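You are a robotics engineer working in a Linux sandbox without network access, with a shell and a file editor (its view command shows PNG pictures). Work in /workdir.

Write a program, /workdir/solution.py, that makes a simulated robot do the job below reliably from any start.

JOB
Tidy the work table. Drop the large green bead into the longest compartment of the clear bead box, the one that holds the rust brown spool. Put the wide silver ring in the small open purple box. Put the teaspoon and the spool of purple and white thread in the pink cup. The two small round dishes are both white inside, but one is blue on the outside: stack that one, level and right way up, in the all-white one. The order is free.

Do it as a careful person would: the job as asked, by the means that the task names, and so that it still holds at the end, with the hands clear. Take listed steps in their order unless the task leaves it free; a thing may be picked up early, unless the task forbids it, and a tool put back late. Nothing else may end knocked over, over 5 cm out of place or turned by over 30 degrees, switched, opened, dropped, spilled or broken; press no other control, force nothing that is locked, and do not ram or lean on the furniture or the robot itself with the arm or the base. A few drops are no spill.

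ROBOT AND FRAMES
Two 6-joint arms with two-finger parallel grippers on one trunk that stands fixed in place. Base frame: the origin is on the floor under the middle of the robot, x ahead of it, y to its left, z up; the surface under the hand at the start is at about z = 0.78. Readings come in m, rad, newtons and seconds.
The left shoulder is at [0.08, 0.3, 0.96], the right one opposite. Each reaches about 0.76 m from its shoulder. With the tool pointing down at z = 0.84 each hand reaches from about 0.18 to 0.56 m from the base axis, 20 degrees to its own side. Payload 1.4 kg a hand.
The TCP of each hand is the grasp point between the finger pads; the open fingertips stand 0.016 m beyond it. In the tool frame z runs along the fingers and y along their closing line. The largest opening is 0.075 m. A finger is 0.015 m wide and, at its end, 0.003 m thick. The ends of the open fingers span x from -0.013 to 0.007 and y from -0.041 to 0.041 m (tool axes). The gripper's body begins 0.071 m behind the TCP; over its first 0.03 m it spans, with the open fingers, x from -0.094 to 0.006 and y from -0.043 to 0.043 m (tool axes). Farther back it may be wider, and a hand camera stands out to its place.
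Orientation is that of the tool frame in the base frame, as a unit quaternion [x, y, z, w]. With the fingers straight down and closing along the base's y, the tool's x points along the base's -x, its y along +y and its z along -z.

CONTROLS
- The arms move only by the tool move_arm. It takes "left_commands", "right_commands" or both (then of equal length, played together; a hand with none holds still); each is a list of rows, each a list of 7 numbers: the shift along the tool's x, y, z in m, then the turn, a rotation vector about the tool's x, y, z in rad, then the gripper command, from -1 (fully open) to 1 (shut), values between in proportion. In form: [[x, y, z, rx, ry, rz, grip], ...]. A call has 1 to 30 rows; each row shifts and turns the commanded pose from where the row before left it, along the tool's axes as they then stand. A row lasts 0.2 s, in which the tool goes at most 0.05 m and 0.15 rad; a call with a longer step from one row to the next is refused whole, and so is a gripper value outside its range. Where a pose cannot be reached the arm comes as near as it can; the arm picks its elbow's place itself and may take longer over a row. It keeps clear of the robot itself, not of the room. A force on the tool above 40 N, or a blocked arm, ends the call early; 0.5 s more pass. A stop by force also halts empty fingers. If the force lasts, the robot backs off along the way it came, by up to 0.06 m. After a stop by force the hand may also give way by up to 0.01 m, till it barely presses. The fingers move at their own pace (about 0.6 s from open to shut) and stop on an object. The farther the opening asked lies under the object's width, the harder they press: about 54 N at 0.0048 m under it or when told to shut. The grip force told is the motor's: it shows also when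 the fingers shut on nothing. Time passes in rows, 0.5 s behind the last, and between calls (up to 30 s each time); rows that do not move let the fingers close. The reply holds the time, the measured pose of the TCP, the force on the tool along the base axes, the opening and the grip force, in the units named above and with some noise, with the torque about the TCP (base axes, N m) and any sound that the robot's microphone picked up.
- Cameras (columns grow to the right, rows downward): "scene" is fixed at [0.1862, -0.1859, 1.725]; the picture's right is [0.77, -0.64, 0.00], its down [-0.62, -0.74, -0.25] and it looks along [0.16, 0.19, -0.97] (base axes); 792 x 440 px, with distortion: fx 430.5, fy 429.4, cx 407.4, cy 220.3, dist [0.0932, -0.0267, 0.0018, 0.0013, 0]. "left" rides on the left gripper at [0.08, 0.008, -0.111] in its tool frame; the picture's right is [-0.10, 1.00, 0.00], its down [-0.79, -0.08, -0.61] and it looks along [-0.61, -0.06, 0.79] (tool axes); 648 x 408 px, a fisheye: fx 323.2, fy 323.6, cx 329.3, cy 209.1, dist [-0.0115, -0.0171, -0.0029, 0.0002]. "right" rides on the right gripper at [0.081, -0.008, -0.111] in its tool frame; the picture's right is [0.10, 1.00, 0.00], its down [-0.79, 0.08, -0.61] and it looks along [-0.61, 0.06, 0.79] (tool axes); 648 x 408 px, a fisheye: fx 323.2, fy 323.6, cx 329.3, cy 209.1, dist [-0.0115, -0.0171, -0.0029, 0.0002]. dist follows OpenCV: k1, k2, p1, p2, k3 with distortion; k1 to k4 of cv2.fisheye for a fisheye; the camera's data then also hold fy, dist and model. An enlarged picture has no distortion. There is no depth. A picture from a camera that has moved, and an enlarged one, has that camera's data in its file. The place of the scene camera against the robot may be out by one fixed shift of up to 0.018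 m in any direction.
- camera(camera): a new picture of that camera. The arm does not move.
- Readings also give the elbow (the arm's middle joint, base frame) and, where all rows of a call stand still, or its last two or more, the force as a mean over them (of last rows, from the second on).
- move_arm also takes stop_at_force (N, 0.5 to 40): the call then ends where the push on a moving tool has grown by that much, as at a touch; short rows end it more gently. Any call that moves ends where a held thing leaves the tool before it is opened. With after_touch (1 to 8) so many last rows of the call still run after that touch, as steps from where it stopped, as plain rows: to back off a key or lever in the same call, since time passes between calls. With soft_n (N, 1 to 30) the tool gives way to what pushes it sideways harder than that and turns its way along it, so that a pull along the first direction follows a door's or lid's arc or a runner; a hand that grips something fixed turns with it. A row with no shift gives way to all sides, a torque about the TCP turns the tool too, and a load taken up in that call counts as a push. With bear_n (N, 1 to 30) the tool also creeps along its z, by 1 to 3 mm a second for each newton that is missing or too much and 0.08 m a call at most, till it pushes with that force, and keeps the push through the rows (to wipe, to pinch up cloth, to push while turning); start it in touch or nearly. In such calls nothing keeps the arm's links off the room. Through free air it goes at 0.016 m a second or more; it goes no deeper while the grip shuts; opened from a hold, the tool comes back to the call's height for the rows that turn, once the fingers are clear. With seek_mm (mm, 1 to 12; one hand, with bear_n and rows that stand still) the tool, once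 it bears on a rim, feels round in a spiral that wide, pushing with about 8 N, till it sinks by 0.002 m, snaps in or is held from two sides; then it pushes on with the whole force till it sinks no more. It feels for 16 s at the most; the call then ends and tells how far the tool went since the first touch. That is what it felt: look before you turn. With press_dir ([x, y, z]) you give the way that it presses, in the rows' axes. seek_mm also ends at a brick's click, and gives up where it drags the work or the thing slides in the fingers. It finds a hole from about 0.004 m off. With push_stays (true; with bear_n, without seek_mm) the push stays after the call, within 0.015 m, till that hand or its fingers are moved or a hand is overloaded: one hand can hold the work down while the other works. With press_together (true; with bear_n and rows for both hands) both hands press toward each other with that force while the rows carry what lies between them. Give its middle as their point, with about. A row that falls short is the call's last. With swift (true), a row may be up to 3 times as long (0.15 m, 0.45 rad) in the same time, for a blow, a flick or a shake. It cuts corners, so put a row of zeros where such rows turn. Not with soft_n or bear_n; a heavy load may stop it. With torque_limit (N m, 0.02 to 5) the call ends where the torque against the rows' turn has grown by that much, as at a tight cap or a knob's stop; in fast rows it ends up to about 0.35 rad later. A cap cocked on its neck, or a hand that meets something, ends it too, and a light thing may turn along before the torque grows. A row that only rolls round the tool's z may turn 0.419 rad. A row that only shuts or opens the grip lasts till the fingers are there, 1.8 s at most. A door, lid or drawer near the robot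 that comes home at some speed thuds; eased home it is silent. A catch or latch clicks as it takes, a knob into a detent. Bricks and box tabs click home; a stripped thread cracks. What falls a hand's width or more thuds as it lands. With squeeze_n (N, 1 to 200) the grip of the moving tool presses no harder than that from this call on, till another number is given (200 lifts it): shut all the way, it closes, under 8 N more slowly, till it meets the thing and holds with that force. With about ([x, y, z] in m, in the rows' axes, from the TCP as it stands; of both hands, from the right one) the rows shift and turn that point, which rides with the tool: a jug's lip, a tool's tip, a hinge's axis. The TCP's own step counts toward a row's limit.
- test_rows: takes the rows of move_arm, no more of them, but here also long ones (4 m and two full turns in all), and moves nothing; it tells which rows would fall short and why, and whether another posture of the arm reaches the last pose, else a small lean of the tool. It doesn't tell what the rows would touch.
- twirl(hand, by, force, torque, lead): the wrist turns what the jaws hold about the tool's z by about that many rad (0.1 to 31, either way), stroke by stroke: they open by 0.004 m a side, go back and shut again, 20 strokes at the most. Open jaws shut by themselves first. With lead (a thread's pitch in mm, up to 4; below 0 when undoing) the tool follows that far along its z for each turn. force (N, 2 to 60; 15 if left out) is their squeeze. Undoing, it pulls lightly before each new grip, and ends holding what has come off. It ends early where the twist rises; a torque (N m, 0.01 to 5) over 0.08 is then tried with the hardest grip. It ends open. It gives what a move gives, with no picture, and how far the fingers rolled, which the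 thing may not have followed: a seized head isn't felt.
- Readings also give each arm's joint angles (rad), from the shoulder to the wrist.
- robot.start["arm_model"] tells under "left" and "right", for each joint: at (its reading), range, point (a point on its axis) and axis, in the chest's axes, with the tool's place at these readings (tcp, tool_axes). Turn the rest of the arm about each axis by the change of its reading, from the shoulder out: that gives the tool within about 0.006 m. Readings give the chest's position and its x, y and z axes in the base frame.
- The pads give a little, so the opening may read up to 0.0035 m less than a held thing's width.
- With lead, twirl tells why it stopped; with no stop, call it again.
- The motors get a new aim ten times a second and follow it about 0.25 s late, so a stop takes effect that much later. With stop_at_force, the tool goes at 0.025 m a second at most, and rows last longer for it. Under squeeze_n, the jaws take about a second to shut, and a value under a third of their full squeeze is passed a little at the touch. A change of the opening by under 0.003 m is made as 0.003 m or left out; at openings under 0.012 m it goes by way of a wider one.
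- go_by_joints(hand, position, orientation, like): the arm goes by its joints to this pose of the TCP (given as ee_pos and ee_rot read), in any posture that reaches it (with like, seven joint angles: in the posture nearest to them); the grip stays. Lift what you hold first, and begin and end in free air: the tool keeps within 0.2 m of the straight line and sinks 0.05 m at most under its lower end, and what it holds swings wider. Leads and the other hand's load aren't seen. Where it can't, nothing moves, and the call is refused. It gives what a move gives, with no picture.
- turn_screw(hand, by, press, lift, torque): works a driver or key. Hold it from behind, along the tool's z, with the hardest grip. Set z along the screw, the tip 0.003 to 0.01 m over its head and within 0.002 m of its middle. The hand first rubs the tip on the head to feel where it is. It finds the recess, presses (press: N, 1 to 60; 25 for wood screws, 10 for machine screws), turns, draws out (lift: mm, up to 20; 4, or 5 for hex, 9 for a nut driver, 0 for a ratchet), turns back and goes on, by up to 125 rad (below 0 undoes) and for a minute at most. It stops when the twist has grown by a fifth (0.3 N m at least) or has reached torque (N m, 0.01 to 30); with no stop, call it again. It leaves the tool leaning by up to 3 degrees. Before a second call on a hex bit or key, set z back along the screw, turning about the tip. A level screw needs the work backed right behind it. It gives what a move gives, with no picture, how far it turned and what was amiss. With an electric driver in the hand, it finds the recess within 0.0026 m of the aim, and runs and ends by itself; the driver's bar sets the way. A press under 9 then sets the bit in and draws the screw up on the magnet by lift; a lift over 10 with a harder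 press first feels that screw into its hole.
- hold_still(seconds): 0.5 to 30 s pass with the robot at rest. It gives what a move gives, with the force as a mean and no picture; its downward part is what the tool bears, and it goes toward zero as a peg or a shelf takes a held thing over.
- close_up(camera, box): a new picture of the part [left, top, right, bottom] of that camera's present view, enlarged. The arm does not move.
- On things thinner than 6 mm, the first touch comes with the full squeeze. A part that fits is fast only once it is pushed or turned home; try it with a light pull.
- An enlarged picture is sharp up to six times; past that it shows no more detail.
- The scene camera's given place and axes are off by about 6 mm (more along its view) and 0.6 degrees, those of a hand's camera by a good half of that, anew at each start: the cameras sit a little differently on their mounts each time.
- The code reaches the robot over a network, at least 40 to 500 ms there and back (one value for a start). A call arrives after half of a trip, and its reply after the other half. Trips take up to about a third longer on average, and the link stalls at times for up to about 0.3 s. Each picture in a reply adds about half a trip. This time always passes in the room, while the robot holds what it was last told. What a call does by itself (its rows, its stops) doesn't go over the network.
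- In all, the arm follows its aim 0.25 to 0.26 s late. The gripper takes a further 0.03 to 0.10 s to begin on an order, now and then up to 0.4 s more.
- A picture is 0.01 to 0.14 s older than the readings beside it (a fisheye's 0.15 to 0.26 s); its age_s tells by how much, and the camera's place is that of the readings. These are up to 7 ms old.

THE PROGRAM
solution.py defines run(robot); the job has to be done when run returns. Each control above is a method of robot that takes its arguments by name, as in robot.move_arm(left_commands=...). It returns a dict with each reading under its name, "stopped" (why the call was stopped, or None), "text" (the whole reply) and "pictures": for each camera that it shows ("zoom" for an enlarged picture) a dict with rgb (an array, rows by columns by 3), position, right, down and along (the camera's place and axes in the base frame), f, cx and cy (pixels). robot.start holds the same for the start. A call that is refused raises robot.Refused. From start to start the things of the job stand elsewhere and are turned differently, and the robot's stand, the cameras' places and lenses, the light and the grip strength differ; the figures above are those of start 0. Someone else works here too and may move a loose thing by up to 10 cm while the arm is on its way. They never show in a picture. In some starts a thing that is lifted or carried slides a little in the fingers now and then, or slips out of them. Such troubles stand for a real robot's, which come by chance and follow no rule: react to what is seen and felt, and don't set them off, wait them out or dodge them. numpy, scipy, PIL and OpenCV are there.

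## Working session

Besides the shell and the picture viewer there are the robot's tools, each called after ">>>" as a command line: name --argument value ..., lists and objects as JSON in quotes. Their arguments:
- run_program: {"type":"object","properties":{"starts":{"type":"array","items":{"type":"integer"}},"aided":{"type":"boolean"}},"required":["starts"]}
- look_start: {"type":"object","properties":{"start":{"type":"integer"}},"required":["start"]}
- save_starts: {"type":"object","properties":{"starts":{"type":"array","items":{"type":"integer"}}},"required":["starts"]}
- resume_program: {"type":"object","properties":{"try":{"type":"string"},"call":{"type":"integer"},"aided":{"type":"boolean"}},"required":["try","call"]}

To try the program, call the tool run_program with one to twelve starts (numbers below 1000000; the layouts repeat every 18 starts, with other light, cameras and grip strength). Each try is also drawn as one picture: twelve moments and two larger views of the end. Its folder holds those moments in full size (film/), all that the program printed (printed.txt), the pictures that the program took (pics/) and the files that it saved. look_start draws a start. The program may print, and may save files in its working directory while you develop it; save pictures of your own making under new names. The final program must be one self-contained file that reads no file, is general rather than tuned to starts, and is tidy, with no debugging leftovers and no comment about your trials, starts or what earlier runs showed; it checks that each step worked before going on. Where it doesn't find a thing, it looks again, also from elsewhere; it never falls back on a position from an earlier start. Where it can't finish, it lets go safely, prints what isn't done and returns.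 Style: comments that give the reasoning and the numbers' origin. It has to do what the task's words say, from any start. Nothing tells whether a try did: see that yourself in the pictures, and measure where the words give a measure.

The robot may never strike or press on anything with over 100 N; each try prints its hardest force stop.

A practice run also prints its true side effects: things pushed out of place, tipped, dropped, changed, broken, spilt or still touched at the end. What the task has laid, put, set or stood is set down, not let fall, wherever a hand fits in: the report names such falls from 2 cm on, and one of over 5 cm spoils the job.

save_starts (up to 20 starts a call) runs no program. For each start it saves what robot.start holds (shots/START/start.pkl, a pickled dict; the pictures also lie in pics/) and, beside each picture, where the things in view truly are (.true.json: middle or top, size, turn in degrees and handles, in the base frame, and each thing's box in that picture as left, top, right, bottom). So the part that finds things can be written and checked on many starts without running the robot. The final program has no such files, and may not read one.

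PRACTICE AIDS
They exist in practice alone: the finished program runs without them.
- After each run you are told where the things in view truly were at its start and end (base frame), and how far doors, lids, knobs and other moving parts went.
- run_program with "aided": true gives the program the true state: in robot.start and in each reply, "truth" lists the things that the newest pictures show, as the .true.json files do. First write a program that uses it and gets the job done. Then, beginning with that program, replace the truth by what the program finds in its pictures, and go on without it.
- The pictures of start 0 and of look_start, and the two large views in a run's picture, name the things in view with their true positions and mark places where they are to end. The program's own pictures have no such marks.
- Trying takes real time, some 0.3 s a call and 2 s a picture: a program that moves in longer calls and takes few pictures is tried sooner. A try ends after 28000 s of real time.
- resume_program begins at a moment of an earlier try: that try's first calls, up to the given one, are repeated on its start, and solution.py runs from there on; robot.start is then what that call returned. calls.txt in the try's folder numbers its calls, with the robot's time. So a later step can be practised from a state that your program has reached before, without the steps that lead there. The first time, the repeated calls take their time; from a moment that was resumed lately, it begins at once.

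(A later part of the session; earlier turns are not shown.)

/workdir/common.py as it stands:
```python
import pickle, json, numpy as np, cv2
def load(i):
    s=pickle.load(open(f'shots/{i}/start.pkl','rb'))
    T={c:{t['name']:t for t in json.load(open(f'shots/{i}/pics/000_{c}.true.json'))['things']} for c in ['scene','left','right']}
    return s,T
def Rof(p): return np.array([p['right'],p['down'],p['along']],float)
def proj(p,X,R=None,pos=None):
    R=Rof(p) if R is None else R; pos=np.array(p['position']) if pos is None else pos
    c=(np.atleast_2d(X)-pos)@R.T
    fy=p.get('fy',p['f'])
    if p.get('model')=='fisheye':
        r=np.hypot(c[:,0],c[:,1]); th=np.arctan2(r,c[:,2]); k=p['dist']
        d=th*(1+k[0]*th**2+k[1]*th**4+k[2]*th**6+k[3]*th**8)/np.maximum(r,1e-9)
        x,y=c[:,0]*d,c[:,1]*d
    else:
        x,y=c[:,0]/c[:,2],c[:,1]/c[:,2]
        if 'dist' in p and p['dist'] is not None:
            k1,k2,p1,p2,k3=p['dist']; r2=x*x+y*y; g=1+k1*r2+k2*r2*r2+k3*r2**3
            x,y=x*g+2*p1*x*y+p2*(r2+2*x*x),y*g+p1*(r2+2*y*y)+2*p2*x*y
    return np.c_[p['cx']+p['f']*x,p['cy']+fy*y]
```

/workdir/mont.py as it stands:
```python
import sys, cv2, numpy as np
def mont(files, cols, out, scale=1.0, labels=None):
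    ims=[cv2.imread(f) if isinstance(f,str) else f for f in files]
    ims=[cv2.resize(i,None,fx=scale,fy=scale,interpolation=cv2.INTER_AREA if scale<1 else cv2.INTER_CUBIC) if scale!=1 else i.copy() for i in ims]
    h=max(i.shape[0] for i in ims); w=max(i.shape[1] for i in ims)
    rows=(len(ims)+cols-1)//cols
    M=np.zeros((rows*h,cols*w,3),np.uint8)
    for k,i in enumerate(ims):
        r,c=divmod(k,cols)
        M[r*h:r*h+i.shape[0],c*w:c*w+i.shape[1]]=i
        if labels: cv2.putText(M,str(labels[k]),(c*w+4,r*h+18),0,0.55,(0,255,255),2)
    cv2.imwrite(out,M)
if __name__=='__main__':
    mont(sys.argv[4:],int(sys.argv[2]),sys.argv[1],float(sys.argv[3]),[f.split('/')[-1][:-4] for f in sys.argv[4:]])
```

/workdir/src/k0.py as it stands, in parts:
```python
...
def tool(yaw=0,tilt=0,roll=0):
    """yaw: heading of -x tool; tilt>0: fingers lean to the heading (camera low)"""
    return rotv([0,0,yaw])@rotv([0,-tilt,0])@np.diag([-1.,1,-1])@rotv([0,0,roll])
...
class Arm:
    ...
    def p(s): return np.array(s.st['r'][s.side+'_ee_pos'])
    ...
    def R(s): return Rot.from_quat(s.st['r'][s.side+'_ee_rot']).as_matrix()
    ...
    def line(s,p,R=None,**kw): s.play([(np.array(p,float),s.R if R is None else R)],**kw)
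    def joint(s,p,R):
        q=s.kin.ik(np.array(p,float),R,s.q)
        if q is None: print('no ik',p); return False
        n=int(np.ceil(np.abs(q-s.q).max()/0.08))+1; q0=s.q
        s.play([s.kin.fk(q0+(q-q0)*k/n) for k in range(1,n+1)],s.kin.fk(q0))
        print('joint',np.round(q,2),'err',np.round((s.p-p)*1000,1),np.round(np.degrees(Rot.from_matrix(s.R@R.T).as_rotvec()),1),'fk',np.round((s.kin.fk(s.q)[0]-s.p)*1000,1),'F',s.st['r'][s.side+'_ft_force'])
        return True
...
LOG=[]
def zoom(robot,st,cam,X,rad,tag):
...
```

View /workdir/v/a.png

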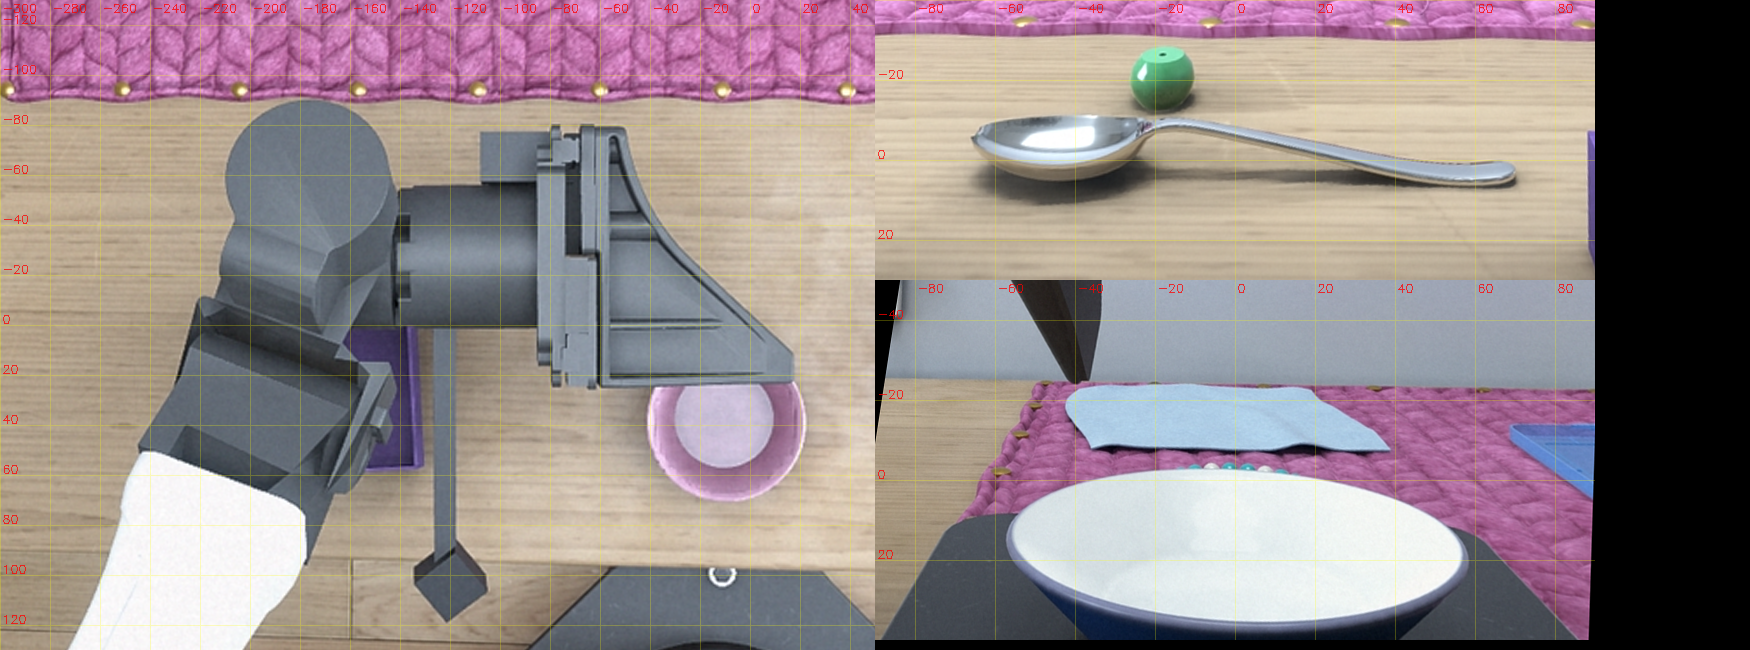

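```bash
cd /workdir; cat > pnp.py <<'E'
import pickle,cv2,numpy as np
from common import *
from scipy.spatial.transform import Rotation as Rot
from scipy.optimize import least_squares
def corners(t):
    s=np.array(t['size'])/2; R=Rot.from_euler('z',t['yaw'],degrees=True).as_matrix()
    return np.array(t['centre'])+np.array([[a,b,c] for a in(-1,1) for b in (-1,1) for c in (-1,1)])*s@R.T
def pnp(p,truth,tcp):
    H,W=p['rgb'].shape[:2]
    ts=[t for t in truth if 'box' in t and 'size' in t and 'centre' in t and t.get('tilt',0)<3]
    R0=Rof(p); c0=np.array(p['position'])
    def res(x):
        D=Rot.from_rotvec(x[:3]).as_matrix(); R=R0@D.T; c=tcp+D@(c0-tcp)+x[3:]
        o=[]
        for t in ts:
            uv=proj(p,corners(t),R,c); b=np.r_[uv.min(0),uv.max(0)]; B=np.array(t['box'])
            ok=np.array([B[0]>0,B[1]>0,B[2]<W-1,B[3]<H-1]); o+=list((b-B)[ok])
        return np.array(o)
    if len(ts)<3: return None
    s=least_squares(res,np.zeros(6),loss='soft_l1')
    return s.x,np.median(np.abs(s.fun)),len(ts)
if __name__=='__main__':
    for l in pickle.load(open('runs/003_start15/log.pkl','rb')):
        if l[0].endswith('_full'):
            o=pnp(l[2],l[4],np.array(l[3][l[1]+'_ee_pos']))
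            print(l[0],l[1],len(l[4]),None if o is None else (np.degrees(o[0][:3]).round(1),(o[0][3:]*1000).round(1),round(o[1],2),o[2]))
    for i in range(18):
        s,T=load(i)
        for c in ['left','right']:
            o=pnp(s['pictures'][c],json.load(open(f'shots/{i}/pics/000_{c}.true.json'))['things'],np.array(s[c+'_ee_pos']))
            print(i,c,None if o is None else (np.degrees(o[0][:3]).round(1).tolist(),(o[0][3:]*1000).round(1).tolist(),float(round(o[1],2)),o[2]))
E
python3 pnp.py; cat runs/003_start15/pics/*right.json | tail -c 700; ls runs/003_start15/pics | tail -30 | tr '\n' ' '
```

```text
dishtop_full right 16 None
bluedish_full right 16 None
spoon_full left 16 None
cup_full left 16 None
box_full left 16 None
box2_full left 16 None
0 left ([1.3, -4.2, -1.3], [-2.1, -5.2, -14.0], 7.36, 10)
0 right ([-1.7, -2.0, 1.5], [-10.9, 1.8, 1.7], 4.02, 10)
1 left ([1.1, -0.4, 0.2], [-1.0, -4.6, -1.9], 3.67, 10)
1 right ([2.1, -1.6, 0.8], [-12.9, -7.4, 1.0], 3.73, 10)
2 left ([-0.1, -0.9, 2.0], [-1.3, -1.3, -2.3], 2.59, 8)
2 right ([-1.4, -3.2, -2.7], [-11.9, 1.3, 6.5], 3.16, 8)
3 left ([1.7, -2.6, 3.6], [8.7, -5.9, -21.1], 3.54, 7)
3 right ([-3.7, -0.9, -4.7], [-2.5, 9.2, 11.2], 5.52, 9)
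4 left ([1.7, 0.9, 3.7], [1.4, 3.0, 13.7], 3.12, 9)
4 right ([-0.3, -3.5, 2.0], [-7.2, -11.5, -6.9], 7.62, 10)
5 left ([0.9, -0.3, -2.8], [2.8, -1.5, -5.1], 2.32, 9)
5 right ([0.7, 1.1, -3.8], [3.7, -9.4, 1.4], 2.0, 8)
6 left ([3.0, -3.5, 2.7], [-0.9, -8.2, -7.1], 5.4, 7)
6 right ([-0.7, -3.6, 0.1], [-14.3, 1.7, 2.4], 5.25, 10)
7 left ([1.6, 2.6, 0.7], [-11.1, -2.9, 20.0], 3.5, 9)
7 right ([-0.5, 0.3, 1.6], [-26.0, 1.5, -3.5], 5.87, 9)
8 left ([3.9, -2.7, 5.4], [-10.9, -10.3, 5.5], 2.76, 8)
8 right ([-3.0, -4.6, -3.2], [-20.3, 2.3, 17.8], 5.43, 10)
9 left ([-3.2, 2.5, -0.0], [-1.2, -22.9, -0.1], 2.49, 10)
9 right ([-0.1, -6.9, -1.9], [-11.4, 1.9, 10.8], 6.24, 9)
10 left ([4.1, -2.6, 1.7], [-10.7, -8.5, 9.6], 2.65, 8)
10 right ([-0.3, -1.4, -1.2], [1.9, -5.2, -0.7], 3.47, 10)
11 left ([0.0, -0.5, -1.9], [-1.2, -0.5, -0.6], 6.07, 9)
11 right ([0.0, 4.4, 0.1], [-3.8, 2.8, 19.3], 5.66, 10)
12 left ([0.4, 2.4, -3.0], [4.2, -2.5, -4.3], 5.97, 8)
12 right ([-1.7, 2.4, 0.6], [4.7, 5.7, 7.4], 3.43, 8)
13 left ([-0.4, -3.2, -1.4], [-8.0, -6.9, 6.3], 3.1, 8)
13 right ([-5.4, -2.4, -5.8], [-28.7, 25.3, 34.0], 4.52, 7)
14 left ([2.0, -1.9, 3.3], [-10.3, 0.8, 11.4], 4.32, 8)
14 right ([-0.2, -0.4, -3.1], [-6.9, 3.9, -3.8], 10.34, 10)
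15 left ([2.2, -4.8, -1.2], [-7.3, 1.2, 6.8], 3.68, 7)
15 right ([-3.6, -5.6, -0.9], [-0.9, -1.5, 8.4], 2.53, 7)
16 left ([-10.5, 3.9, 3.0], [-2.7, -28.2, -73.4], 6.64, 7)
16 right ([3.9, 3.3, 4.1], [4.8, -15.8, -6.8], 4.0, 8)
17 left ([2.7, -2.3, 4.3], [1.8, -14.7, -8.7], 5.18, 8)
17 right ([-0.5, 2.5, -2.1], [-24.9, -1.6, 20.2], 3.98, 7)
0542, -0.7849], "f": 323.2, "cx": 329.3, "cy": 209.1, "fy": 323.6, "dist": [-0.0115, -0.0171, -0.0029, 0.0002], "model": "fisheye", "age_s": 0.234}{"position": [0.2806, -0.3069, 1.0599], "right": [-0.1027, 0.9947, 0.0056], "down": [0.7884, 0.0781, 0.6101], "along": [0.6065, 0.0671, -0.7923], "f": 323.2, "cx": 329.3, "cy": 209.1, "fy": 323.6, "dist": [-0.0115, -0.0171, -0.0029, 0.0002], "model": "fisheye", "age_s": 0.259}{"position": [0.4552, -0.2137, 0.9078], "right": [-0.2545, 0.9646, -0.069], "down": [0.1781, 0.1169, 0.977], "along": [0.9505, 0.2363, -0.2016], "f": 323.2, "cx": 329.3, "cy": 209.1, "fy": 323.6, "dist": [-0.0115, -0.0171, -0.0029, 0.0002], "model": "fisheye", "age_s": 0.236}015_zoom.json 015_zoom.png 017_zoom.json 017_zoom.png 018_zoom.json 018_zoom.png 025_right.json 025_right.png 026_zoom.json 026_zoom.png 029_right.json 029_right.png 030_zoom.json 030_zoom.png 037_left.json 037_left.png 038_zoom.json 038_zoom.png 039_left.json 039_left.png 040_zoom.json 040_zoom.png 044_left.json 044_left.png 045_zoom.json 045_zoom.png 047_left.json 047_left.png 048_zoom.json 048_zoom.png 
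```

```bash
cd /workdir; cat src/k0.py > solution.py; cat >> solution.py <<'E'
def shot(robot,st,cam,tag):
    r=robot.camera(camera=cam); LOG.append((tag,cam,r['pictures'][cam],{k:v for k,v in st['r'].items() if k!='pictures'},r.get('truth')))
def run(robot):
    st={'r':robot.start}; L=Arm(robot,'left',st); R=Arm(robot,'right',st)
    D=np.radians
    R.line(R.p+[0,0,0.08]); R.joint([0.15,-0.6,0.97],tool(D(-70)))
    L.line(L.p+[0,0,0.08]); L.joint([0.15,0.6,0.97],tool(D(70)))
    shot(robot,st,'scene','scene')
    for x in (0.38,0.62):
        for y in (-0.3,0,0.3): zoom(robot,st,'scene',[x,y,0.78],0.17,'map')
    for A,s in ((L,1),(R,-1)):
        def go(p,Rt,tag):
            if A.joint(p,Rt): shot(robot,st,A.side,tag)
        go([0.42,s*0.25,0.95],tool(),'down')
        for d,tag in (([0,0,-0.06],'-z'),([0.04,0,0],'+x'),([-0.04,0,0],'-x'),([0,0.03,0],'+y'),([0,-0.03,0],'-y'),([0,0,0.06],'+z')):
            A.line(A.p+d); shot(robot,st,A.side,tag)
        go([0.45,s*0.05,0.93],tool(s*D(-30)),'mid')
        go([0.45,s*0.05,0.93],tool(s*D(60)),'rollA')
        go([0.45,s*0.05,0.93],tool(s*D(-120)),'rollB')
        go([0.45,s*0.05,0.93],tool(s*D(-30),D(25)),'tilt25')
        go([0.45,s*0.0,0.95],tool(s*D(70),D(-55)),'cup')
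        go([0.58,s*0.15,0.95],tool(s*D(-15),D(30)),'fwd30')
        go([0.66,s*0.15,0.93],tool(s*D(-15),D(50),D(90)),'dishA')
        go([0.66,s*0.15,0.93],tool(s*D(-15),D(50),D(-90)),'dishB')
        go([0.42,s*0.25,0.95],tool(),'down')
        A.joint([0.15,s*0.6,0.97],tool(s*D(70)))
    pickle.dump(LOG,open('log.pkl','wb'))
E
```

```text
(no output)
```

>>> run_program --starts '[15,10,2]' --aided true

```text
start 15: the program ran to its end; ended at 113 s after 70 calls; force stops 0; side effects: none; picture: runs/004_start15/film.png
truly, at the start (base frame, m): large green ceramic bead middle [0.514, 0.074, 0.787], turned -24.0 degrees; long cell of the bead box top [0.71, 0.1, 0.786], turned -90.0 degrees; wide silver ring middle [0.378, 0.309, 0.783], turned 52.0 degrees; flat bracelet box middle [0.395, 0.224, 0.793], turned 94.0 degrees; bead spoon middle [0.47, 0.104, 0.787], turned -90.0 degrees; weighing cup middle [0.386, 0.006, 0.818], turned 154.0 degrees; spool of purple and white waxed thread middle [0.423, -0.129, 0.799], turned 178.0 degrees; dish for finished pieces middle [0.708, -0.185, 0.814], turned -90.0 degrees; trinket dish middle [0.374, -0.335, 0.792], turned 14.0 degrees; bead scale tare button middle [0.604, -0.24, 0.803], slid to -0.0 (shut 0.0, open 0.002); start key of the ultrasonic cleaner middle [0.633, -0.39, 0.831], slid to -0.0 (shut 0.0, open 0.002); silver flower link middle [0.661, 0.207, 0.787], turned -10.0 degrees; silver flower link middle [0.659, 0.199, 0.789], turned -114.0 degrees; silver flower link middle [0.658, 0.185, 0.787], turned -48.0 degrees; silver flower link middle [0.672, 0.206, 0.788], turned -42.0 degrees; silver flower link middle [0.669, 0.195, 0.788], turned -70.0 degrees
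truly, at the end (base frame, m): large green ceramic bead middle [0.514, 0.074, 0.787], turned -24.0 degrees; long cell of the bead box top [0.71, 0.1, 0.786], turned -90.0 degrees; wide silver ring middle [0.378, 0.309, 0.783], turned 52.0 degrees; flat bracelet box middle [0.395, 0.224, 0.793], turned 94.0 degrees; bead spoon middle [0.47, 0.104, 0.787], turned -90.0 degrees; weighing cup middle [0.386, 0.006, 0.818], turned 154.0 degrees; spool of purple and white waxed thread middle [0.423, -0.129, 0.799], turned 178.0 degrees; dish for finished pieces middle [0.708, -0.185, 0.814], turned -90.0 degrees; trinket dish middle [0.374, -0.335, 0.792], turned 14.0 degrees; brass bangle middle [0.43, 0.7, 0.784], turned -90.0 degrees
truly, parts that move: bead scale tare button slides from 0 (shut) to 2 (open) mm: -0 at the start, -0 to -0 on the way, -0 at the end; start key of the ultrasonic cleaner slides from 0 (shut) to 2 (open) mm: -0 at the start, -0 to -0 on the way, -0 at the end; lid of the ultrasonic cleaner turns from 0 (shut) to 102 (open) degrees: -0 at the start, -0 to -0 on the way, -0 at the end
joint [-1.27  0.33  1.48  1.33  1.57 -0.05] err [-0.3  1.8  3.5] [-0.1 -0.9 -0. ] fk [0.4 0.  0.3] F [-1.9, 5.9, -1.5]
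joint [-1.27  0.33  1.48  1.33  1.57 -0.05] err [ 2.7  0.  -0.9] [-0.4 -0.7 -0.2] fk [ 0.  -0.3 -0.2] F [1.4, 3.1, 0.6]
joint [0.12 0.54 1.26 1.34 1.57 0.12] err [-2.8 -0.3  2.7] [-0.1 -0.5 -0.5] fk [-0.1 -0.3  0. ] F [1.7, 0.9, 0.8]
no ik [0.45, 0.05, 0.93]
joint [0.47 0.82 0.87 1.45 1.57 1.52] err [2.9 0.7 9.4] [ 0.  -1.2  0.3] fk [ 0.  -0.3 -0.1] F [-10.2, 7.1, -3.6]
no ik [0.45, 0.05, 0.93]
joint [0.57 0.52 1.39 0.8  1.59 0.04] err [ 1.1 -0.3 -8.5] [0.4 1.2 0.7] fk [-0.1 -0.2 -0. ] F [1.4, 0.3, -0.2]
no ik [0.45, 0.0, 0.95]
joint [0.28 0.8  0.87 0.95 1.58 0.02] err [-0.3 -2.2 11.5] [-0.1 -1.4 -0.3] fk [ 0.1  0.2 -0.3] F [-8.1, 1.9, -2.7]
joint [ 0.33  0.72  1.39  0.16  1.62 -1.53] err [ -0.6   1.6 -13.1] [-0.2  1.6 -0.1] fk [-0.1 -0.7 -0.7] F [7.9, -2.3, -1.0]
joint [0.15 0.73 1.37 0.17 1.49 1.5 ] err [-0.8 -1.5 -2.2] [ 0.7 -0.1 -0.5] fk [ 0.2  0.3 -0.1] F [1.8, -0.5, -1.0]
joint [0.12 0.54 1.26 1.34 1.57 0.12] err [-0.2 -2.8 -0.3] [-1.   0.2  0.5] fk [ 0.3 -0.3  0.2] F [6.4, -2.7, 0.6]
joint [-1.27  0.33  1.48  1.33  1.57 -0.05] err [3.8 4.4 0.1] [-0.  -0.6  0. ] fk [-0.2 -0.3 -0.1] F [1.0, 2.9, -0.1]
joint [0.12 0.54 1.26 1.34 1.57 0.12] err [-1.4 -0.8  2.5] [0.3 0.  0.1] fk [-0.3 -0.1 -0.3] F [-2.8, -1.4, -1.9]
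no ik [0.45, -0.05, 0.93]
joint [0.48 0.82 0.87 1.45 1.57 1.52] err [ 0.6 -0.9 11.9] [ 0.1 -1.4  0.3] fk [-0.1 -0.2  0. ] F [-10.2, -5.3, -4.3]
joint [ 0.66  0.85  0.82  1.47  1.57 -1.43] err [ 0.9  0.4 -0.5] [ 0.2  0.1 -0.7] fk [-0.4  0.2 -0.5] F [1.8, 0.5, 1.4]
joint [0.57 0.52 1.39 0.8  1.59 0.05] err [-2.3  2.2 -6.7] [-0.6  1.   1. ] fk [-0.3 -0.2 -0.2] F [4.8, 3.8, 1.5]
no ik [0.45, -0.0, 0.95]
joint [0.28 0.8  0.87 0.95 1.58 0.02] err [-0.7 -2.  10. ] [ 0.5 -1.1 -1.1] fk [ 0.3 -0.5  0.5] F [-4.9, -2.5, -1.6]
joint [0.15 0.73 1.37 0.17 1.49 1.5 ] err [1.2 0.4 0.1] [-0.7 -0.1  0.3] fk [-0.4  0.8 -0.2] F [2.8, 1.0, 1.8]
joint [ 0.33  0.72  1.39  0.16  1.62 -1.53] err [-0.4 -2.7 -6.5] [ 0.7  0.7 -0.1] fk [0.  0.4 0.4] F [1.2, 0.1, -0.1]
joint [0.12 0.54 1.26 1.34 1.57 0.12] err [ 1.   2.3 -4.1] [-0.7  0.2  0.8] fk [ 0.1 -0.4  0.1] F [4.1, 1.2, -0.9]
joint [-1.27  0.33  1.48  1.33  1.57 -0.05] err [-5.3  2.5 -2.1] [ 0.7 -0.5 -1.2] fk [ 0.1 -0.3  0.5] F [0.4, 1.2, -0.4]

start 10: the program ran to its end; ended at 149 s after 75 calls; force stops 0; side effects: none; picture: runs/004_start10/film.png
truly, at the start (base frame, m): large green ceramic bead middle [0.442, 0.18, 0.787], turned -60.0 degrees; long cell of the bead box top [0.71, 0.05, 0.786], turned -90.0 degrees; wide silver ring middle [0.403, 0.137, 0.783], turned 86.0 degrees; flat bracelet box middle [0.501, 0.07, 0.793], turned 99.0 degrees; bead spoon middle [0.342, -0.063, 0.787], turned 59.0 degrees; weighing cup middle [0.507, -0.152, 0.818], turned -177.0 degrees; spool of purple and white waxed thread middle [0.35, -0.205, 0.799], turned 20.0 degrees; dish for finished pieces middle [0.708, -0.235, 0.814], turned -90.0 degrees; trinket dish middle [0.471, -0.345, 0.792], turned 98.0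 degrees; bead scale tare button middle [0.604, -0.29, 0.803], slid to -0.0 (shut 0.0, open 0.002); start key of the ultrasonic cleaner middle [0.633, -0.44, 0.831], slid to -0.0 (shut 0.0, open 0.002); bead scale middle [0.69, -0.235, 0.793], turned -90.0 degrees; silver flower link middle [0.661, 0.157, 0.787], turned -10.0 degrees; silver flower link middle [0.659, 0.149, 0.789], turned -114.0 degrees; silver flower link middle [0.658, 0.135, 0.787], turned -48.0 degrees; silver flower link middle [0.672, 0.156, 0.788], turned -42.0 degrees
truly, at the end (base frame, m): large green ceramic bead middle [0.442, 0.18, 0.787], turned -60.0 degrees; long cell of the bead box top [0.71, 0.05, 0.786], turned -90.0 degrees; wide silver ring middle [0.403, 0.137, 0.783], turned 86.0 degrees; flat bracelet box middle [0.501, 0.07, 0.793], turned 99.0 degrees; bead spoon middle [0.342, -0.063, 0.787], turned 59.0 degrees; weighing cup middle [0.507, -0.152, 0.818], turned -177.0 degrees; spool of purple and white waxed thread middle [0.35, -0.205, 0.799], turned 20.0 degrees; dish for finished pieces middle [0.708, -0.235, 0.814], turned -90.0 degrees; trinket dish middle [0.471, -0.345, 0.792], turned 98.0 degrees; brass bangle middle [0.43, 0.65, 0.784], turned -90.0 degrees
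truly, parts that move: bead scale tare button slides from 0 (shut) to 2 (open) mm: -0 at the start, -0 to -0 on the way, -0 at the end; start key of the ultrasonic cleaner slides from 0 (shut) to 2 (open) mm: -0 at the start, -0 to -0 on the way, -0 at the end; tray of the UV lamp slides from 0 (shut) to 92 (open) mm: 0 at the start, 0 to 0 on the way, 0 at the end; lid of the ultrasonic cleaner turns from 0 (shut) to 102 (open) degrees: -0 at the start, -0 to -0 on the way, -0 at the end
 err [ 2.   1.3 -1. ] [ 0.4 -0.4 -0. ] fk [-0.3 -0.1  0.4] F [0.3, 2.2, -1.4]
joint [-1.27  0.33  1.48  1.33  1.57 -0.05] err [ 1.3 -0.4 -1.7] [-0.6 -0.7 -0.1] fk [-0.3 -0.4 -0.2] F [2.2, 4.8, 2.7]
joint [0.12 0.54 1.26 1.34 1.57 0.12] err [-2.7 -0.2  0.7] [ 0.7 -0.6 -0.3] fk [ 0.2 -0.4  0.2] F [-7.1, 1.8, -2.2]
no ik [0.45, 0.05, 0.93]
joint [0.48 0.82 0.87 1.45 1.57 1.52] err [-0.3 -0.3  9.1] [-0.1 -1.2  0. ] fk [ 0.2 -0.4  0.4] F [-10.2, 6.5, -3.2]
joint [ 0.66  0.85  0.82  1.47  1.57 -1.43] err [ 1.3  1.1 -1.6] [-0.1  0.1  0.5] fk [-0.1  0.1 -0. ] F [-3.3, 0.9, 0.0]
joint [0.57 0.52 1.39 0.8  1.59 0.04] err [-2.2 -2.  -4.1] [ 0.5  1.1 -1. ] fk [-0.   0.  -0.6] F [5.0, -5.0, 1.9]
no ik [0.45, 0.0, 0.95]
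joint [0.28 0.8  0.87 0.95 1.58 0.02] err [-0.3  3.3  8.3] [-0.5 -1.5  0.8] fk [-0.4 -0.5  0.7] F [-10.1, 2.8, -3.6]
joint [ 0.33  0.72  1.39  0.16  1.62 -1.53] err [  0.1   4.  -10.8] [0.1 1.4 0.3] fk [-0.2 -0.1  0. ] F [5.9, -2.4, -0.5]
joint [0.15 0.73 1.37 0.17 1.49 1.5 ] err [-2.6 -5.2 -3.9] [ 0.5  0.3 -0.6] fk [-0.   0.4 -0.1] F [-0.9, 0.4, -1.4]
joint [0.12 0.54 1.26 1.34 1.57 0.12] err [ 0.  -0.5 -1.8] [-0.7  0.   0.2] fk [0.3 0.  0.1] F [5.4, -1.2, -1.1]
joint [-1.27  0.33  1.48  1.33  1.57 -0.05] err [ 2.9  3.6 -2.5] [-0.3 -1.   0. ] fk [-0.   0.2  0. ] F [2.5, 5.5, 1.2]
joint [0.12 0.54 1.26 1.34 1.57 0.12] err [-0.8 -2.3  2.7] [ 0.1 -0.6  0.1] fk [0.4 0.4 0.5] F [0.5, -0.3, 0.2]
no ik [0.45, -0.05, 0.93]
joint [0.47 0.82 0.87 1.45 1.57 1.52] err [ 0.1 -4.8 11.4] [ 0.2 -1.3  0.3] fk [ 0.2 -0.   0.3] F [-6.4, -3.8, -0.5]
joint [ 0.66  0.85  0.83  1.47  1.57 -1.43] err [ 1.1  1.4 -0.8] [-0.3  0.  -0.5] fk [-0.1  0.5  0.2] F [-8.8, -5.9, -3.2]
joint [0.57 0.52 1.39 0.8  1.59 0.04] err [-3.5  1.  -9.6] [-0.6  1.   0.9] fk [-0.3  0.1 -0.5] F [4.6, 4.1, 0.9]
joint [0.32 0.88 1.11 1.19 0.61 1.52] err [1.5 0.1 9.6] [ 0.  -1.8 -0.4] fk [-0.2  0.5  0.5] F [-11.9, -1.9, -0.7]
joint [0.28 0.8  0.87 0.95 1.58 0.02] err [ -2.4  -0.2 -15.1] [ 0.3  2.4 -0.1] fk [-0.1  0.2  0.1] F [-4.1, 0.0, -1.9]
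joint [0.15 0.73 1.37 0.17 1.49 1.5 ] err [ 2.  -1.3  1.3] [-0.4 -0.3 -0.1] fk [ 0.1 -0.   1.1] F [8.7, 2.9, 0.7]
joint [ 0.33  0.72  1.39  0.16  1.62 -1.53] err [ 0.1 -3.1 -2.3] [ 0.4 -0.2 -0.3] fk [ 0.1  0.5 -0.4] F [9.7, 3.2, -0.7]
joint [0.12 0.54 1.26 1.34 1.57 0.12] err [-0.9  0.8  0.3] [-0.3  0.1  0.8] fk [ 0.1  0.5 -0.2] F [7.1, 1.6, 0.9]
joint [-1.27  0.33  1.48  1.33  1.57 -0.05] err [-3.9  2.  -3.7] [ 0.8 -0.5 -0.8] fk [-0.6  0.2 -0.1] F [2.1, -6.3, 3.0]

start 2: the program ran to its end; ended at 126 s after 73 calls; force stops 0; side effects: none; picture: runs/004_start2/film.png
truly, at the start (base frame, m): large green ceramic bead middle [0.487, 0.198, 0.787], turned 96.0 degrees; long cell of the bead box top [0.76, 0.1, 0.786], turned -90.0 degrees; wide silver ring middle [0.432, 0.172, 0.783], turned 0.0 degrees; flat bracelet box middle [0.435, 0.266, 0.793], turned 1.0 degrees; bead spoon middle [0.403, -0.077, 0.787], turned -110.0 degrees; weighing cup middle [0.569, 0.025, 0.818], turned 58.0 degrees; spool of purple and white waxed thread middle [0.521, -0.122, 0.799], turned 48.0 degrees; dish for finished pieces middle [0.758, -0.185, 0.814], turned -90.0 degrees; trinket dish middle [0.47, -0.299, 0.792], turned -92.0 degrees; bead scale tare button middle [0.654, -0.24, 0.803], slid to -0.0 (shut 0.0, open 0.002); start key of the ultrasonic cleaner middle [0.683, -0.39, 0.831], slid to -0.0 (shut 0.0, open 0.002); silver flower link middle [0.709, 0.199, 0.789], turned -114.0 degrees; silver flower link middle [0.708, 0.185, 0.787], turned -48.0 degrees; silver flower link middle [0.722, 0.206, 0.788], turned -42.0 degrees; silver flower link middle [0.719, 0.195, 0.788], turned -70.0 degrees; lid middle [0.665, -0.54, 0.874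], turned -90.0 degrees
truly, at the end (base frame, m): large green ceramic bead middle [0.487, 0.198, 0.787], turned 96.0 degrees; long cell of the bead box top [0.76, 0.1, 0.786], turned -90.0 degrees; wide silver ring middle [0.432, 0.172, 0.783], turned 0.0 degrees; flat bracelet box middle [0.435, 0.266, 0.793], turned 1.0 degrees; bead spoon middle [0.403, -0.077, 0.787], turned -110.0 degrees; weighing cup middle [0.569, 0.025, 0.818], turned 58.0 degrees; spool of purple and white waxed thread middle [0.521, -0.122, 0.799], turned 48.0 degrees; dish for finished pieces middle [0.758, -0.185, 0.814], turned -90.0 degrees; trinket dish middle [0.47, -0.299, 0.792], turned -92.0 degrees; brass bangle middle [0.48, 0.7, 0.784], turned -90.0 degrees
truly, parts that move: bead scale tare button slides from 0 (shut) to 2 (open) mm: -0 at the start, -0 to -0 on the way, -0 at the end; start key of the ultrasonic cleaner slides from 0 (shut) to 2 (open) mm: -0 at the start, -0 to -0 on the way, -0 at the end; start key of the UV lamp slides from 0 (shut) to 2 (open) mm: -0 at the start, -0 to -0 on the way, -0 at the end; tray of the UV lamp slides from 0 (shut) to 92 (open) mm: 0 at the start, 0 to 0 on the way, 0 at the end; lid of the ultrasonic cleaner turns from 0 (shut) to 102 (open) degrees: -0 at the start, -0 to -0 on the way, -0 at the end
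joint [-1.27  0.33  1.48  1.33  1.57 -0.05] err [ 1.5 -0.8  1.5] [ 0.2 -0.3 -0.3] fk [-0.2  0.  -0.2] F [1.6, 0.1, -0.8]
joint [-1.27  0.33  1.48  1.33  1.57 -0.05] err [1.3 4.1 2. ] [-0.1 -0.3  0.2] fk [-0.3  0.2  0. ] F [2.0, 4.1, 0.0]
joint [0.12 0.54 1.26 1.34 1.57 0.12] err [-3.3 -3.8  4.7] [-0.3 -0.5 -0.2] fk [-0.1 -0.3  0. ] F [-6.4, 1.7, -2.3]
no ik [0.45, 0.05, 0.93]
joint [0.47 0.82 0.87 1.45 1.57 1.52] err [ 3.3  3.5 10.6] [-0.4 -1.  -0.1] fk [ 0.  -0.1  0.3] F [-7.0, 4.7, -2.1]
joint [ 0.66  0.85  0.83  1.47  1.57 -1.43] err [-1.3 -0.1 -1.9] [ 0.4 -0.   0.8] fk [ 0.2 -0.1  0.3] F [-10.9, 8.9, -3.7]
joint [0.57 0.52 1.39 0.8  1.59 0.04] err [-1.  -2.  -6.6] [ 0.4  1.  -1.2] fk [-0.2  0.2 -0.3] F [5.6, -4.5, 2.1]
no ik [0.45, 0.0, 0.95]
joint [0.28 0.8  0.87 0.95 1.58 0.02] err [-0.6  1.5  6.8] [-0.6 -1.3  0.6] fk [0.1 0.  0.6] F [-5.8, 1.3, -2.2]
joint [ 0.33  0.72  1.39  0.16  1.62 -1.53] err [  0.5   2.5 -10.8] [-0.   1.4  0.3] fk [-0.2 -0.7 -0.4] F [9.7, -2.9, -1.2]
joint [0.15 0.73 1.37 0.17 1.49 1.5 ] err [-3.3 -2.5 -2.6] [ 0.8  0.1 -0.8] fk [ 0.1 -0.1  0.6] F [0.0, -0.5, -1.4]
joint [0.12 0.54 1.26 1.34 1.57 0.12] err [ 0.5 -2.9 -1.6] [-0.6  0.1  0.7] fk [ 0.5 -0.1  0.2] F [-3.5, -0.4, -3.5]
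joint [-1.27  0.33  1.48  1.33  1.57 -0.05] err [ 3.7  6.3 -0.9] [-0.1 -0.9 -0.1] fk [-0.   0.  -0.3] F [2.1, 5.0, 0.5]
joint [0.12 0.54 1.26 1.34 1.57 0.12] err [-3.3  0.6  2.9] [ 0.2 -0.3  0.2] fk [ 0.4  0.3 -0.1] F [-1.3, 0.0, -0.4]
no ik [0.45, -0.05, 0.93]
joint [0.48 0.82 0.87 1.45 1.57 1.52] err [ 0.1 -2.1 10. ] [ 0.3 -0.8  0.2] fk [ 0.5 -0.2  0.1] F [-10.9, -5.3, -3.4]
joint [ 0.66  0.85  0.82  1.47  1.57 -1.43] err [ 0.5 -0.9 -0.5] [-0.1 -0.2 -0.7] fk [-0.  -0.2  0.1] F [-10.6, -9.1, -4.0]
joint [0.57 0.52 1.39 0.8  1.59 0.05] err [-1.6  3.4 -8.3] [-0.5  1.1  1.1] fk [ 0.1 -0.1 -0.3] F [5.7, 4.1, 0.8]
no ik [0.45, -0.0, 0.95]
joint [0.28 0.8  0.87 0.95 1.58 0.02] err [-2.4 -3.9 11.4] [ 0.5 -1.3 -0.6] fk [-0.2  0.5 -0.5] F [2.8, 1.6, 1.4]
joint [0.15 0.73 1.37 0.17 1.49 1.5 ] err [ 1.6  1.6 -3.3] [-0.3  0.2  0.1] fk [ 0.  -0.3 -0.1] F [6.8, 1.9, 1.5]
joint [ 0.33  0.72  1.39  0.16  1.62 -1.53] err [ -0.2  -0.9 -10. ] [ 0.5  1.  -0.4] fk [ 0.6 -0.9  0.2] F [-0.5, -1.0, -1.8]
joint [0.12 0.54 1.26 1.34 1.57 0.12] err [-1.3  1.3 -2.3] [-0.8  0.   0.8] fk [-0.1 -0.5 -0.3] F [3.8, 1.0, -0.8]
joint [-1.27  0.33  1.48  1.33  1.57 -0.05] err [-0.3 -0.1 -4. ] [ 0.9 -0.8 -0.7] fk [-0.3 -0.1  0.1] F [0.1, -2.6, 2.0]
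```

```bash
cd /workdir; cat > reg.py <<'E'
import pickle,cv2,numpy as np,sys
from common import *
from scipy.spatial.transform import Rotation as Rot
from scipy.optimize import least_squares
RES=0.0007; X0,X1,Y0,Y1=0.2,0.85,-0.5,0.5
def grid(z=0.781):
    X,Y=np.meshgrid(np.arange(X0,X1,RES),np.arange(Y0,Y1,RES),indexing='ij')
    return np.stack([X,Y,np.full_like(X,z)],-1)
G=grid()
def top(p,R=None,pos=None):
    uv=proj(p,G.reshape(-1,3),R,pos).astype(np.float32).reshape(*G.shape[:2],2)
    im=cv2.remap(p['rgb'],uv[...,0],uv[...,1],cv2.INTER_LINEAR)
    H,W=p['rgb'].shape[:2]
    return im,(uv[...,0]>1)&(uv[...,0]<W-2)&(uv[...,1]>1)&(uv[...,1]<H-2),uv
def hp(im):
    g=np.log(im.astype(np.float32).mean(2)+10); g=cv2.GaussianBlur(g,(0,0),1.2)-cv2.GaussianBlur(g,(0,0),8)
    return g/np.sqrt(cv2.GaussianBlur(g*g,(0,0),15)+1e-5)
def analyse(f):
    L=pickle.load(open(f,'rb'))
    M=np.zeros((*G.shape[:2],3),np.uint8); ok=np.zeros(G.shape[:2],bool)
    for l in L:
        if l[0]=='map':
            im,m,_=top(l[2]); M[m]=im[m]; ok|=m
    cv2.imwrite('v/map_'+f.split('/')[1]+'.png',M[::-1,::-1,::-1])
    A=hp(M)
    for l in L:
        if l[1]=='scene': continue
        p=l[2]; tcp=np.array(l[3][l[1]+'_ee_pos']); Rt=Rot.from_quat(l[3][l[1]+'_ee_rot']).as_matrix(); x=np.zeros(6); R0=Rof(p); c0=np.array(p['position'])
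        def pose(x):
            D=Rot.from_rotvec(x[:3]).as_matrix(); return R0@D.T,tcp+D@(c0-tcp)+x[3:]
        for S in (60,30,8):
            im,m,uv=top(p,*pose(x)); m&=ok&(cv2.blur(im.max(2),(9,9))>70)&(np.linalg.norm(G-c0,axis=2)<0.42); B=hp(im); h=30
            P=[];U=[]
            for i in range(h+S,G.shape[0]-h-S,24):
                for j in range(h+S,G.shape[1]-h-S,24):
                    if m[i-h:i+h,j-h:j+h].all():
                        c=cv2.matchTemplate(A[i-h-S:i+h+S,j-h-S:j+h+S],B[i-h:i+h,j-h:j+h],cv2.TM_CCOEFF_NORMED)
                        _,v,_,(b,a)=cv2.minMaxLoc(c)
                        if v>0.4: P.append(G[i+a-S,j+b-S]); U.append(uv[i,j])
            P=np.array(P);U=np.array(U)
            if len(P)<10: break
            best=None
            for fs in (8,3,1.2):
                s=least_squares(lambda x:(proj(p,P,*pose(x))-U).ravel(),x,loss='cauchy',f_scale=fs,x_scale=0.01); x=s.x
        else:
            n=(np.hypot(*s.fun.reshape(-1,2).T)<1.5).sum()
            print(f'{l[1][0]} {l[0]:7s} rot',np.degrees(x[:3]).round(1),'tool',np.degrees(Rt.T@x[:3]).round(1),'pos',(x[3:]*1000).round(1),n,len(P))
analyse(sys.argv[1])
E
for s in 15 10; do python3 reg.py runs/004_start$s/log.pkl > v/r$s.txt & done; wait; cat v/r15.txt v/r10.txt
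```

```text
l down    rot [ 0.1 -1.8 -0.7] tool [-0.1 -1.8  0.7] pos [-12.8   4.2   6.6] 233 264
l -z      rot [ 0.2 -1.8 -0.8] tool [-0.2 -1.8  0.8] pos [-12.9   3.3   7. ] 246 282
l +x      rot [ 0.2 -2.1 -0.9] tool [-0.2 -2.1  0.9] pos [-12.2   1.4   5.4] 246 276
l -x      rot [ 0.2 -1.1 -0.7] tool [-0.2 -1.1  0.7] pos [-14.5   4.3   4.8] 233 265
l +y      rot [ 0.1 -1.9 -0.9] tool [-0.1 -1.9  0.9] pos [-12.6   3.    6.3] 220 251
l -y      rot [ 0.2 -1.7 -0.7] tool [-0.2 -1.7  0.7] pos [-13.4   4.6   5.6] 236 273
l +z      rot [ 0.2 -2.  -0.7] tool [-0.2 -2.   0.7] pos [-11.6   3.6   6. ] 241 274
l rollA   rot [ 0.3 -1.6 -0.7] tool [ 1.3 -1.   0.7] pos [-15.3  -3.3   4.3] 234 301
l tilt25  rot [-0.1 -1.5 -0.3] tool [-0.5 -1.4  0.5] pos [-13.9   4.1   4.4] 259 282
l fwd30   rot [ 0.4 -1.6 -0.9] tool [-0.2 -1.5  1.2] pos [-15.9   1.7   6.3] 164 204
l dishA   rot [ 0.2 -0.6 -0.5] tool [-0.5 -0.1  0.6] pos [-11.9   4.8   9.7] 88 105
l dishB   rot [ 1.  -0.6 -0.5] tool [ 0.3 -0.3  1.2] pos [-18.3  -4.6   2.5] 151 164
l down    rot [ 0.3 -1.7 -0.9] tool [-0.3 -1.6  0.9] pos [-12.9   2.1   4.9] 234 264
r down    rot [-1.1 -7.6 -0.4] tool [ 1.1 -7.6  0.3] pos [-12.4  -1.4  -2.3] 239 284
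r -z      rot [-1.3 -7.3 -0.4] tool [ 1.3 -7.3  0.3] pos [-12.3   0.6  -0.6] 241 284
r +x      rot [-1.3 -7.5 -0.2] tool [ 1.3 -7.5  0.2] pos [-11.7   3.   -2.1] 269 303
r -x      rot [-1.5 -6.7 -0.3] tool [ 1.5 -6.7  0.3] pos [-14.1   0.6  -4.6] 221 269
r +y      rot [-0.8 -7.6 -0.3] tool [ 0.8 -7.6  0.2] pos [-10.9   0.8  -1.7] 228 277
r -y      rot [-1.2 -7.5 -0.2] tool [ 1.2 -7.5  0.1] pos [-11.4   2.9  -1.8] 231 274
r +z      rot [-1.3 -7.6 -0.1] tool [ 1.3 -7.6  0.1] pos [-12.6   2.1  -2.7] 244 295
r rollA   rot [ 0.7 -6.9 -0.4] tool [-6.3 -2.9  0.4] pos [-14.9   8.7   1.1] 252 266
r rollB   rot [ 2.7 -6.5 -0.5] tool [7.  0.8 0.5] pos [-16.4  15.3   3.4] 205 248
r tilt25  rot [ 2.3 -6.5 -0.8] tool [ 1.6 -6.8  0.2] pos [-13.5  15.5  10.6] 175 222
r fwd30   rot [ 0.6 -7.1 -1.1] tool [ 1.6 -7.   0.4] pos [-15.    6.7  12.3] 86 92
r dishA   rot [-0.  -6.2 -1.9] tool [-6.  -2.6  0. ] pos [-19.8   4.1  23.9] 49 51
r dishB   rot [-3.1  6.1 -3.2] tool [-6.6  3.5  1. ] pos [15.9  7.5  8.8] 9 52
r down    rot [-1.2 -7.7 -0. ] tool [ 1.3 -7.6  0.1] pos [-12.    2.4  -2.3] 237 285
l down    rot [ 0.8 -1.8  0.6] tool [-0.8 -1.7 -0.6] pos [-2.7 -6.3  2.7] 280 311
l -z      rot [ 0.8 -1.7  0.7] tool [-0.9 -1.7 -0.7] pos [-1.9 -6.4  1.6] 275 313
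l +x      rot [ 0.9 -1.7  0.4] tool [-0.9 -1.6 -0.4] pos [-1.9 -8.8  1.4] 272 309
l -x      rot [ 0.9 -1.6  0.5] tool [-0.9 -1.6 -0.5] pos [-2.2 -7.3  1. ] 268 309
l +y      rot [ 1.  -1.5  0.5] tool [-1.  -1.5 -0.5] pos [-2.2 -7.7  1.1] 268 308
l -y      rot [ 0.9 -1.7  0.7] tool [-0.9 -1.7 -0.7] pos [-2.  -6.5  1.2] 275 312
l +z      rot [ 0.9 -1.7  0.5] tool [-0.9 -1.7 -0.5] pos [-1.9 -7.5  1.7] 278 311
l rollA   rot [ 1.1 -2.2  0.8] tool [ 1.4 -2.1 -0.8] pos [  2.5 -13.1   1.3] 228 278
l rollB   rot [ 0.1 -1.4  0.8] tool [-1.2  0.7 -0.8] pos [ 0.2 -3.1  2.5] 201 233
l tilt25  rot [-0.2 -1.3  0.7] tool [-0.7 -1.2 -0.4] pos [-5.6 -9.8  2.5] 204 237
l fwd30   rot [ 0.  -1.7  0.9] tool [-0.9 -1.7 -0.5] pos [-4.7 -8.6  2.3] 94 123
l dishA   rot [-0.  -0.1  1.2] tool [-0.1  1.  -0.8] pos [-0.7 -0.6  1.4] 70 73
l dishB   rot [ 0.3 -1.1  1.2] tool [ 1.  -1.3 -0.3] pos [  1.4 -11.8   5.9] 133 137
l down    rot [ 0.8 -1.7  0.4] tool [-0.8 -1.7 -0.3] pos [-2.2 -7.9  1.8] 287 314
r down    rot [ 0.  -2.2 -0.8] tool [-0.  -2.2  0.8] pos [  8.3 -10.9  -1.7] 173 214
r -z      rot [ 0.1 -1.8 -0.8] tool [-0.1 -1.8  0.8] pos [  8.2 -12.1  -3.2] 200 242
r +x      rot [ 0.2 -1.8 -0.6] tool [-0.2 -1.8  0.6] pos [  9.3 -10.4  -3.2] 167 229
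r -x      rot [ 0.1 -1.7 -0.8] tool [-0.1 -1.7  0.8] pos [  8.4 -12.2  -3.9] 195 219
r +y      rot [ 0.1 -1.8 -0.8] tool [-0.  -1.8  0.8] pos [  8.4 -11.   -3.3] 206 250
r -y      rot [ 0.1 -1.7 -0.6] tool [-0.1 -1.7  0.6] pos [  8.2 -10.4  -3.7] 214 247
r +z      rot [ 0.  -2.  -0.6] tool [-0.  -2.   0.6] pos [ 7.8 -9.7 -3.2] 195 236
r rollA   rot [-0.3 -0.9 -0.8] tool [-0.6 -0.7  0.8] pos [  6.8 -12.2  -4. ] 154 176
r rollB   rot [ 0.3 -1.2 -0.7] tool [1.2 0.3 0.7] pos [ 0.7  1.6 -5.4] 194 234
r tilt25  rot [ 0.3 -1.  -0.2] tool [ 0.3 -1.   0.1] pos [10.1 -0.1 -1.8] 178 236
r cup     rot [ 0.1 -1.1 -0.1] tool [-0.7 -0.2 -0.8] pos [-1.5 -5.  -9.2] 137 180
r fwd30   rot [ 0.5 -1.6 -0.2] tool [ 0.1 -1.7  0.2] pos [11.9 -5.  -0.2] 89 105
r dishA   rot [4.2 1.5 0.1] tool [0.4 2.9 3.3] pos [ 12.8 -23.5   1. ] 23 46
r dishB   rot [ 1.5 -1.  -0. ] tool [ 1.3 -0.8  0.9] pos [ 7.8 -4.1  1. ] 27 28
r down    rot [-0.1 -2.  -0.5] tool [ 0.1 -2.   0.5] pos [ 7.9 -9.7 -3. ] 189 232
```

```bash
cd /workdir; python3 reg.py runs/004_start2/log.pkl | awk '{print}' | grep -E "down|roll|tilt|fwd|dish"; python3 mont.py v/a.png 1 0.8 v/map_004_start2.png v/map_004_start10.png
```

```text
l down    rot [-0.5 -0.6  2.1] tool [ 0.5 -0.7 -2.1] pos [ 1.1 12.6  1.8] 252 282
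l rollA   rot [ 0.3 -1.1  2.2] tool [ 0.8 -0.8 -2.1] pos [ 4.2 10.1 -1. ] 188 247
l rollB   rot [0.4 0.  2.4] tool [ 0.2  0.3 -2.4] pos [ 3.5 14.3 -1.3] 133 184
l tilt25  rot [-0.3  0.6  1.6] tool [-0.1  0.4 -1.6] pos [ 1.   9.4 -0.5] 229 271
l fwd30   rot [-0.8  0.   1.5] tool [-0.1 -0.2 -1.7] pos [ 1.8 10.6 -0.4] 158 177
l dishA   rot [-0.6  1.2  1.7] tool [ 1.   0.7 -1.8] pos [ 5.1 16.4 -0.9] 153 170
l dishB   rot [-0.9  0.1  1.1] tool [ 0.2 -0.3 -1.4] pos [4.6 9.8 0.9] 157 173
l down    rot [-0.4 -0.7  1.9] tool [ 0.4 -0.7 -1.9] pos [ 1.1 11.3  1.1] 259 291
r down    rot [-0.1 -3.5 -1.9] tool [ 0.1 -3.5  1.9] pos [-3.7 12.2  7.2] 219 296
r rollA   rot [ 0.9 -3.5 -2.2] tool [-3.5 -1.   2.2] pos [ 0.7 19.8  9.6] 165 208
r rollB   rot [ 0.9 -2.9 -2.4] tool [2.9 0.6 2.5] pos [-0.3 10.4 11.8] 149 207
r tilt25  rot [ 2.  -2.5 -1.9] tool [ 0.4 -3.2  1.9] pos [-9.7 17.  10. ] 176 237
r fwd30   rot [ 1.6 -2.7 -2. ] tool [ 0.3 -3.   2.2] pos [-7.5 14.4 10. ] 76 95
r dishA   rot [ 2.  -2.7 -1.7] tool [-3.2 -0.5  2.1] pos [-6.  16.6 18.5] 76 80
r dishB   rot [ 1.8 -1.9 -2.3] tool [2.3 0.9 2.5] pos [-7.4  5.6 15.1] 78 94
r down    rot [-0.3 -3.5 -1.6] tool [ 0.4 -3.5  1.7] pos [-3.6 12.8  6.1] 231 308
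```

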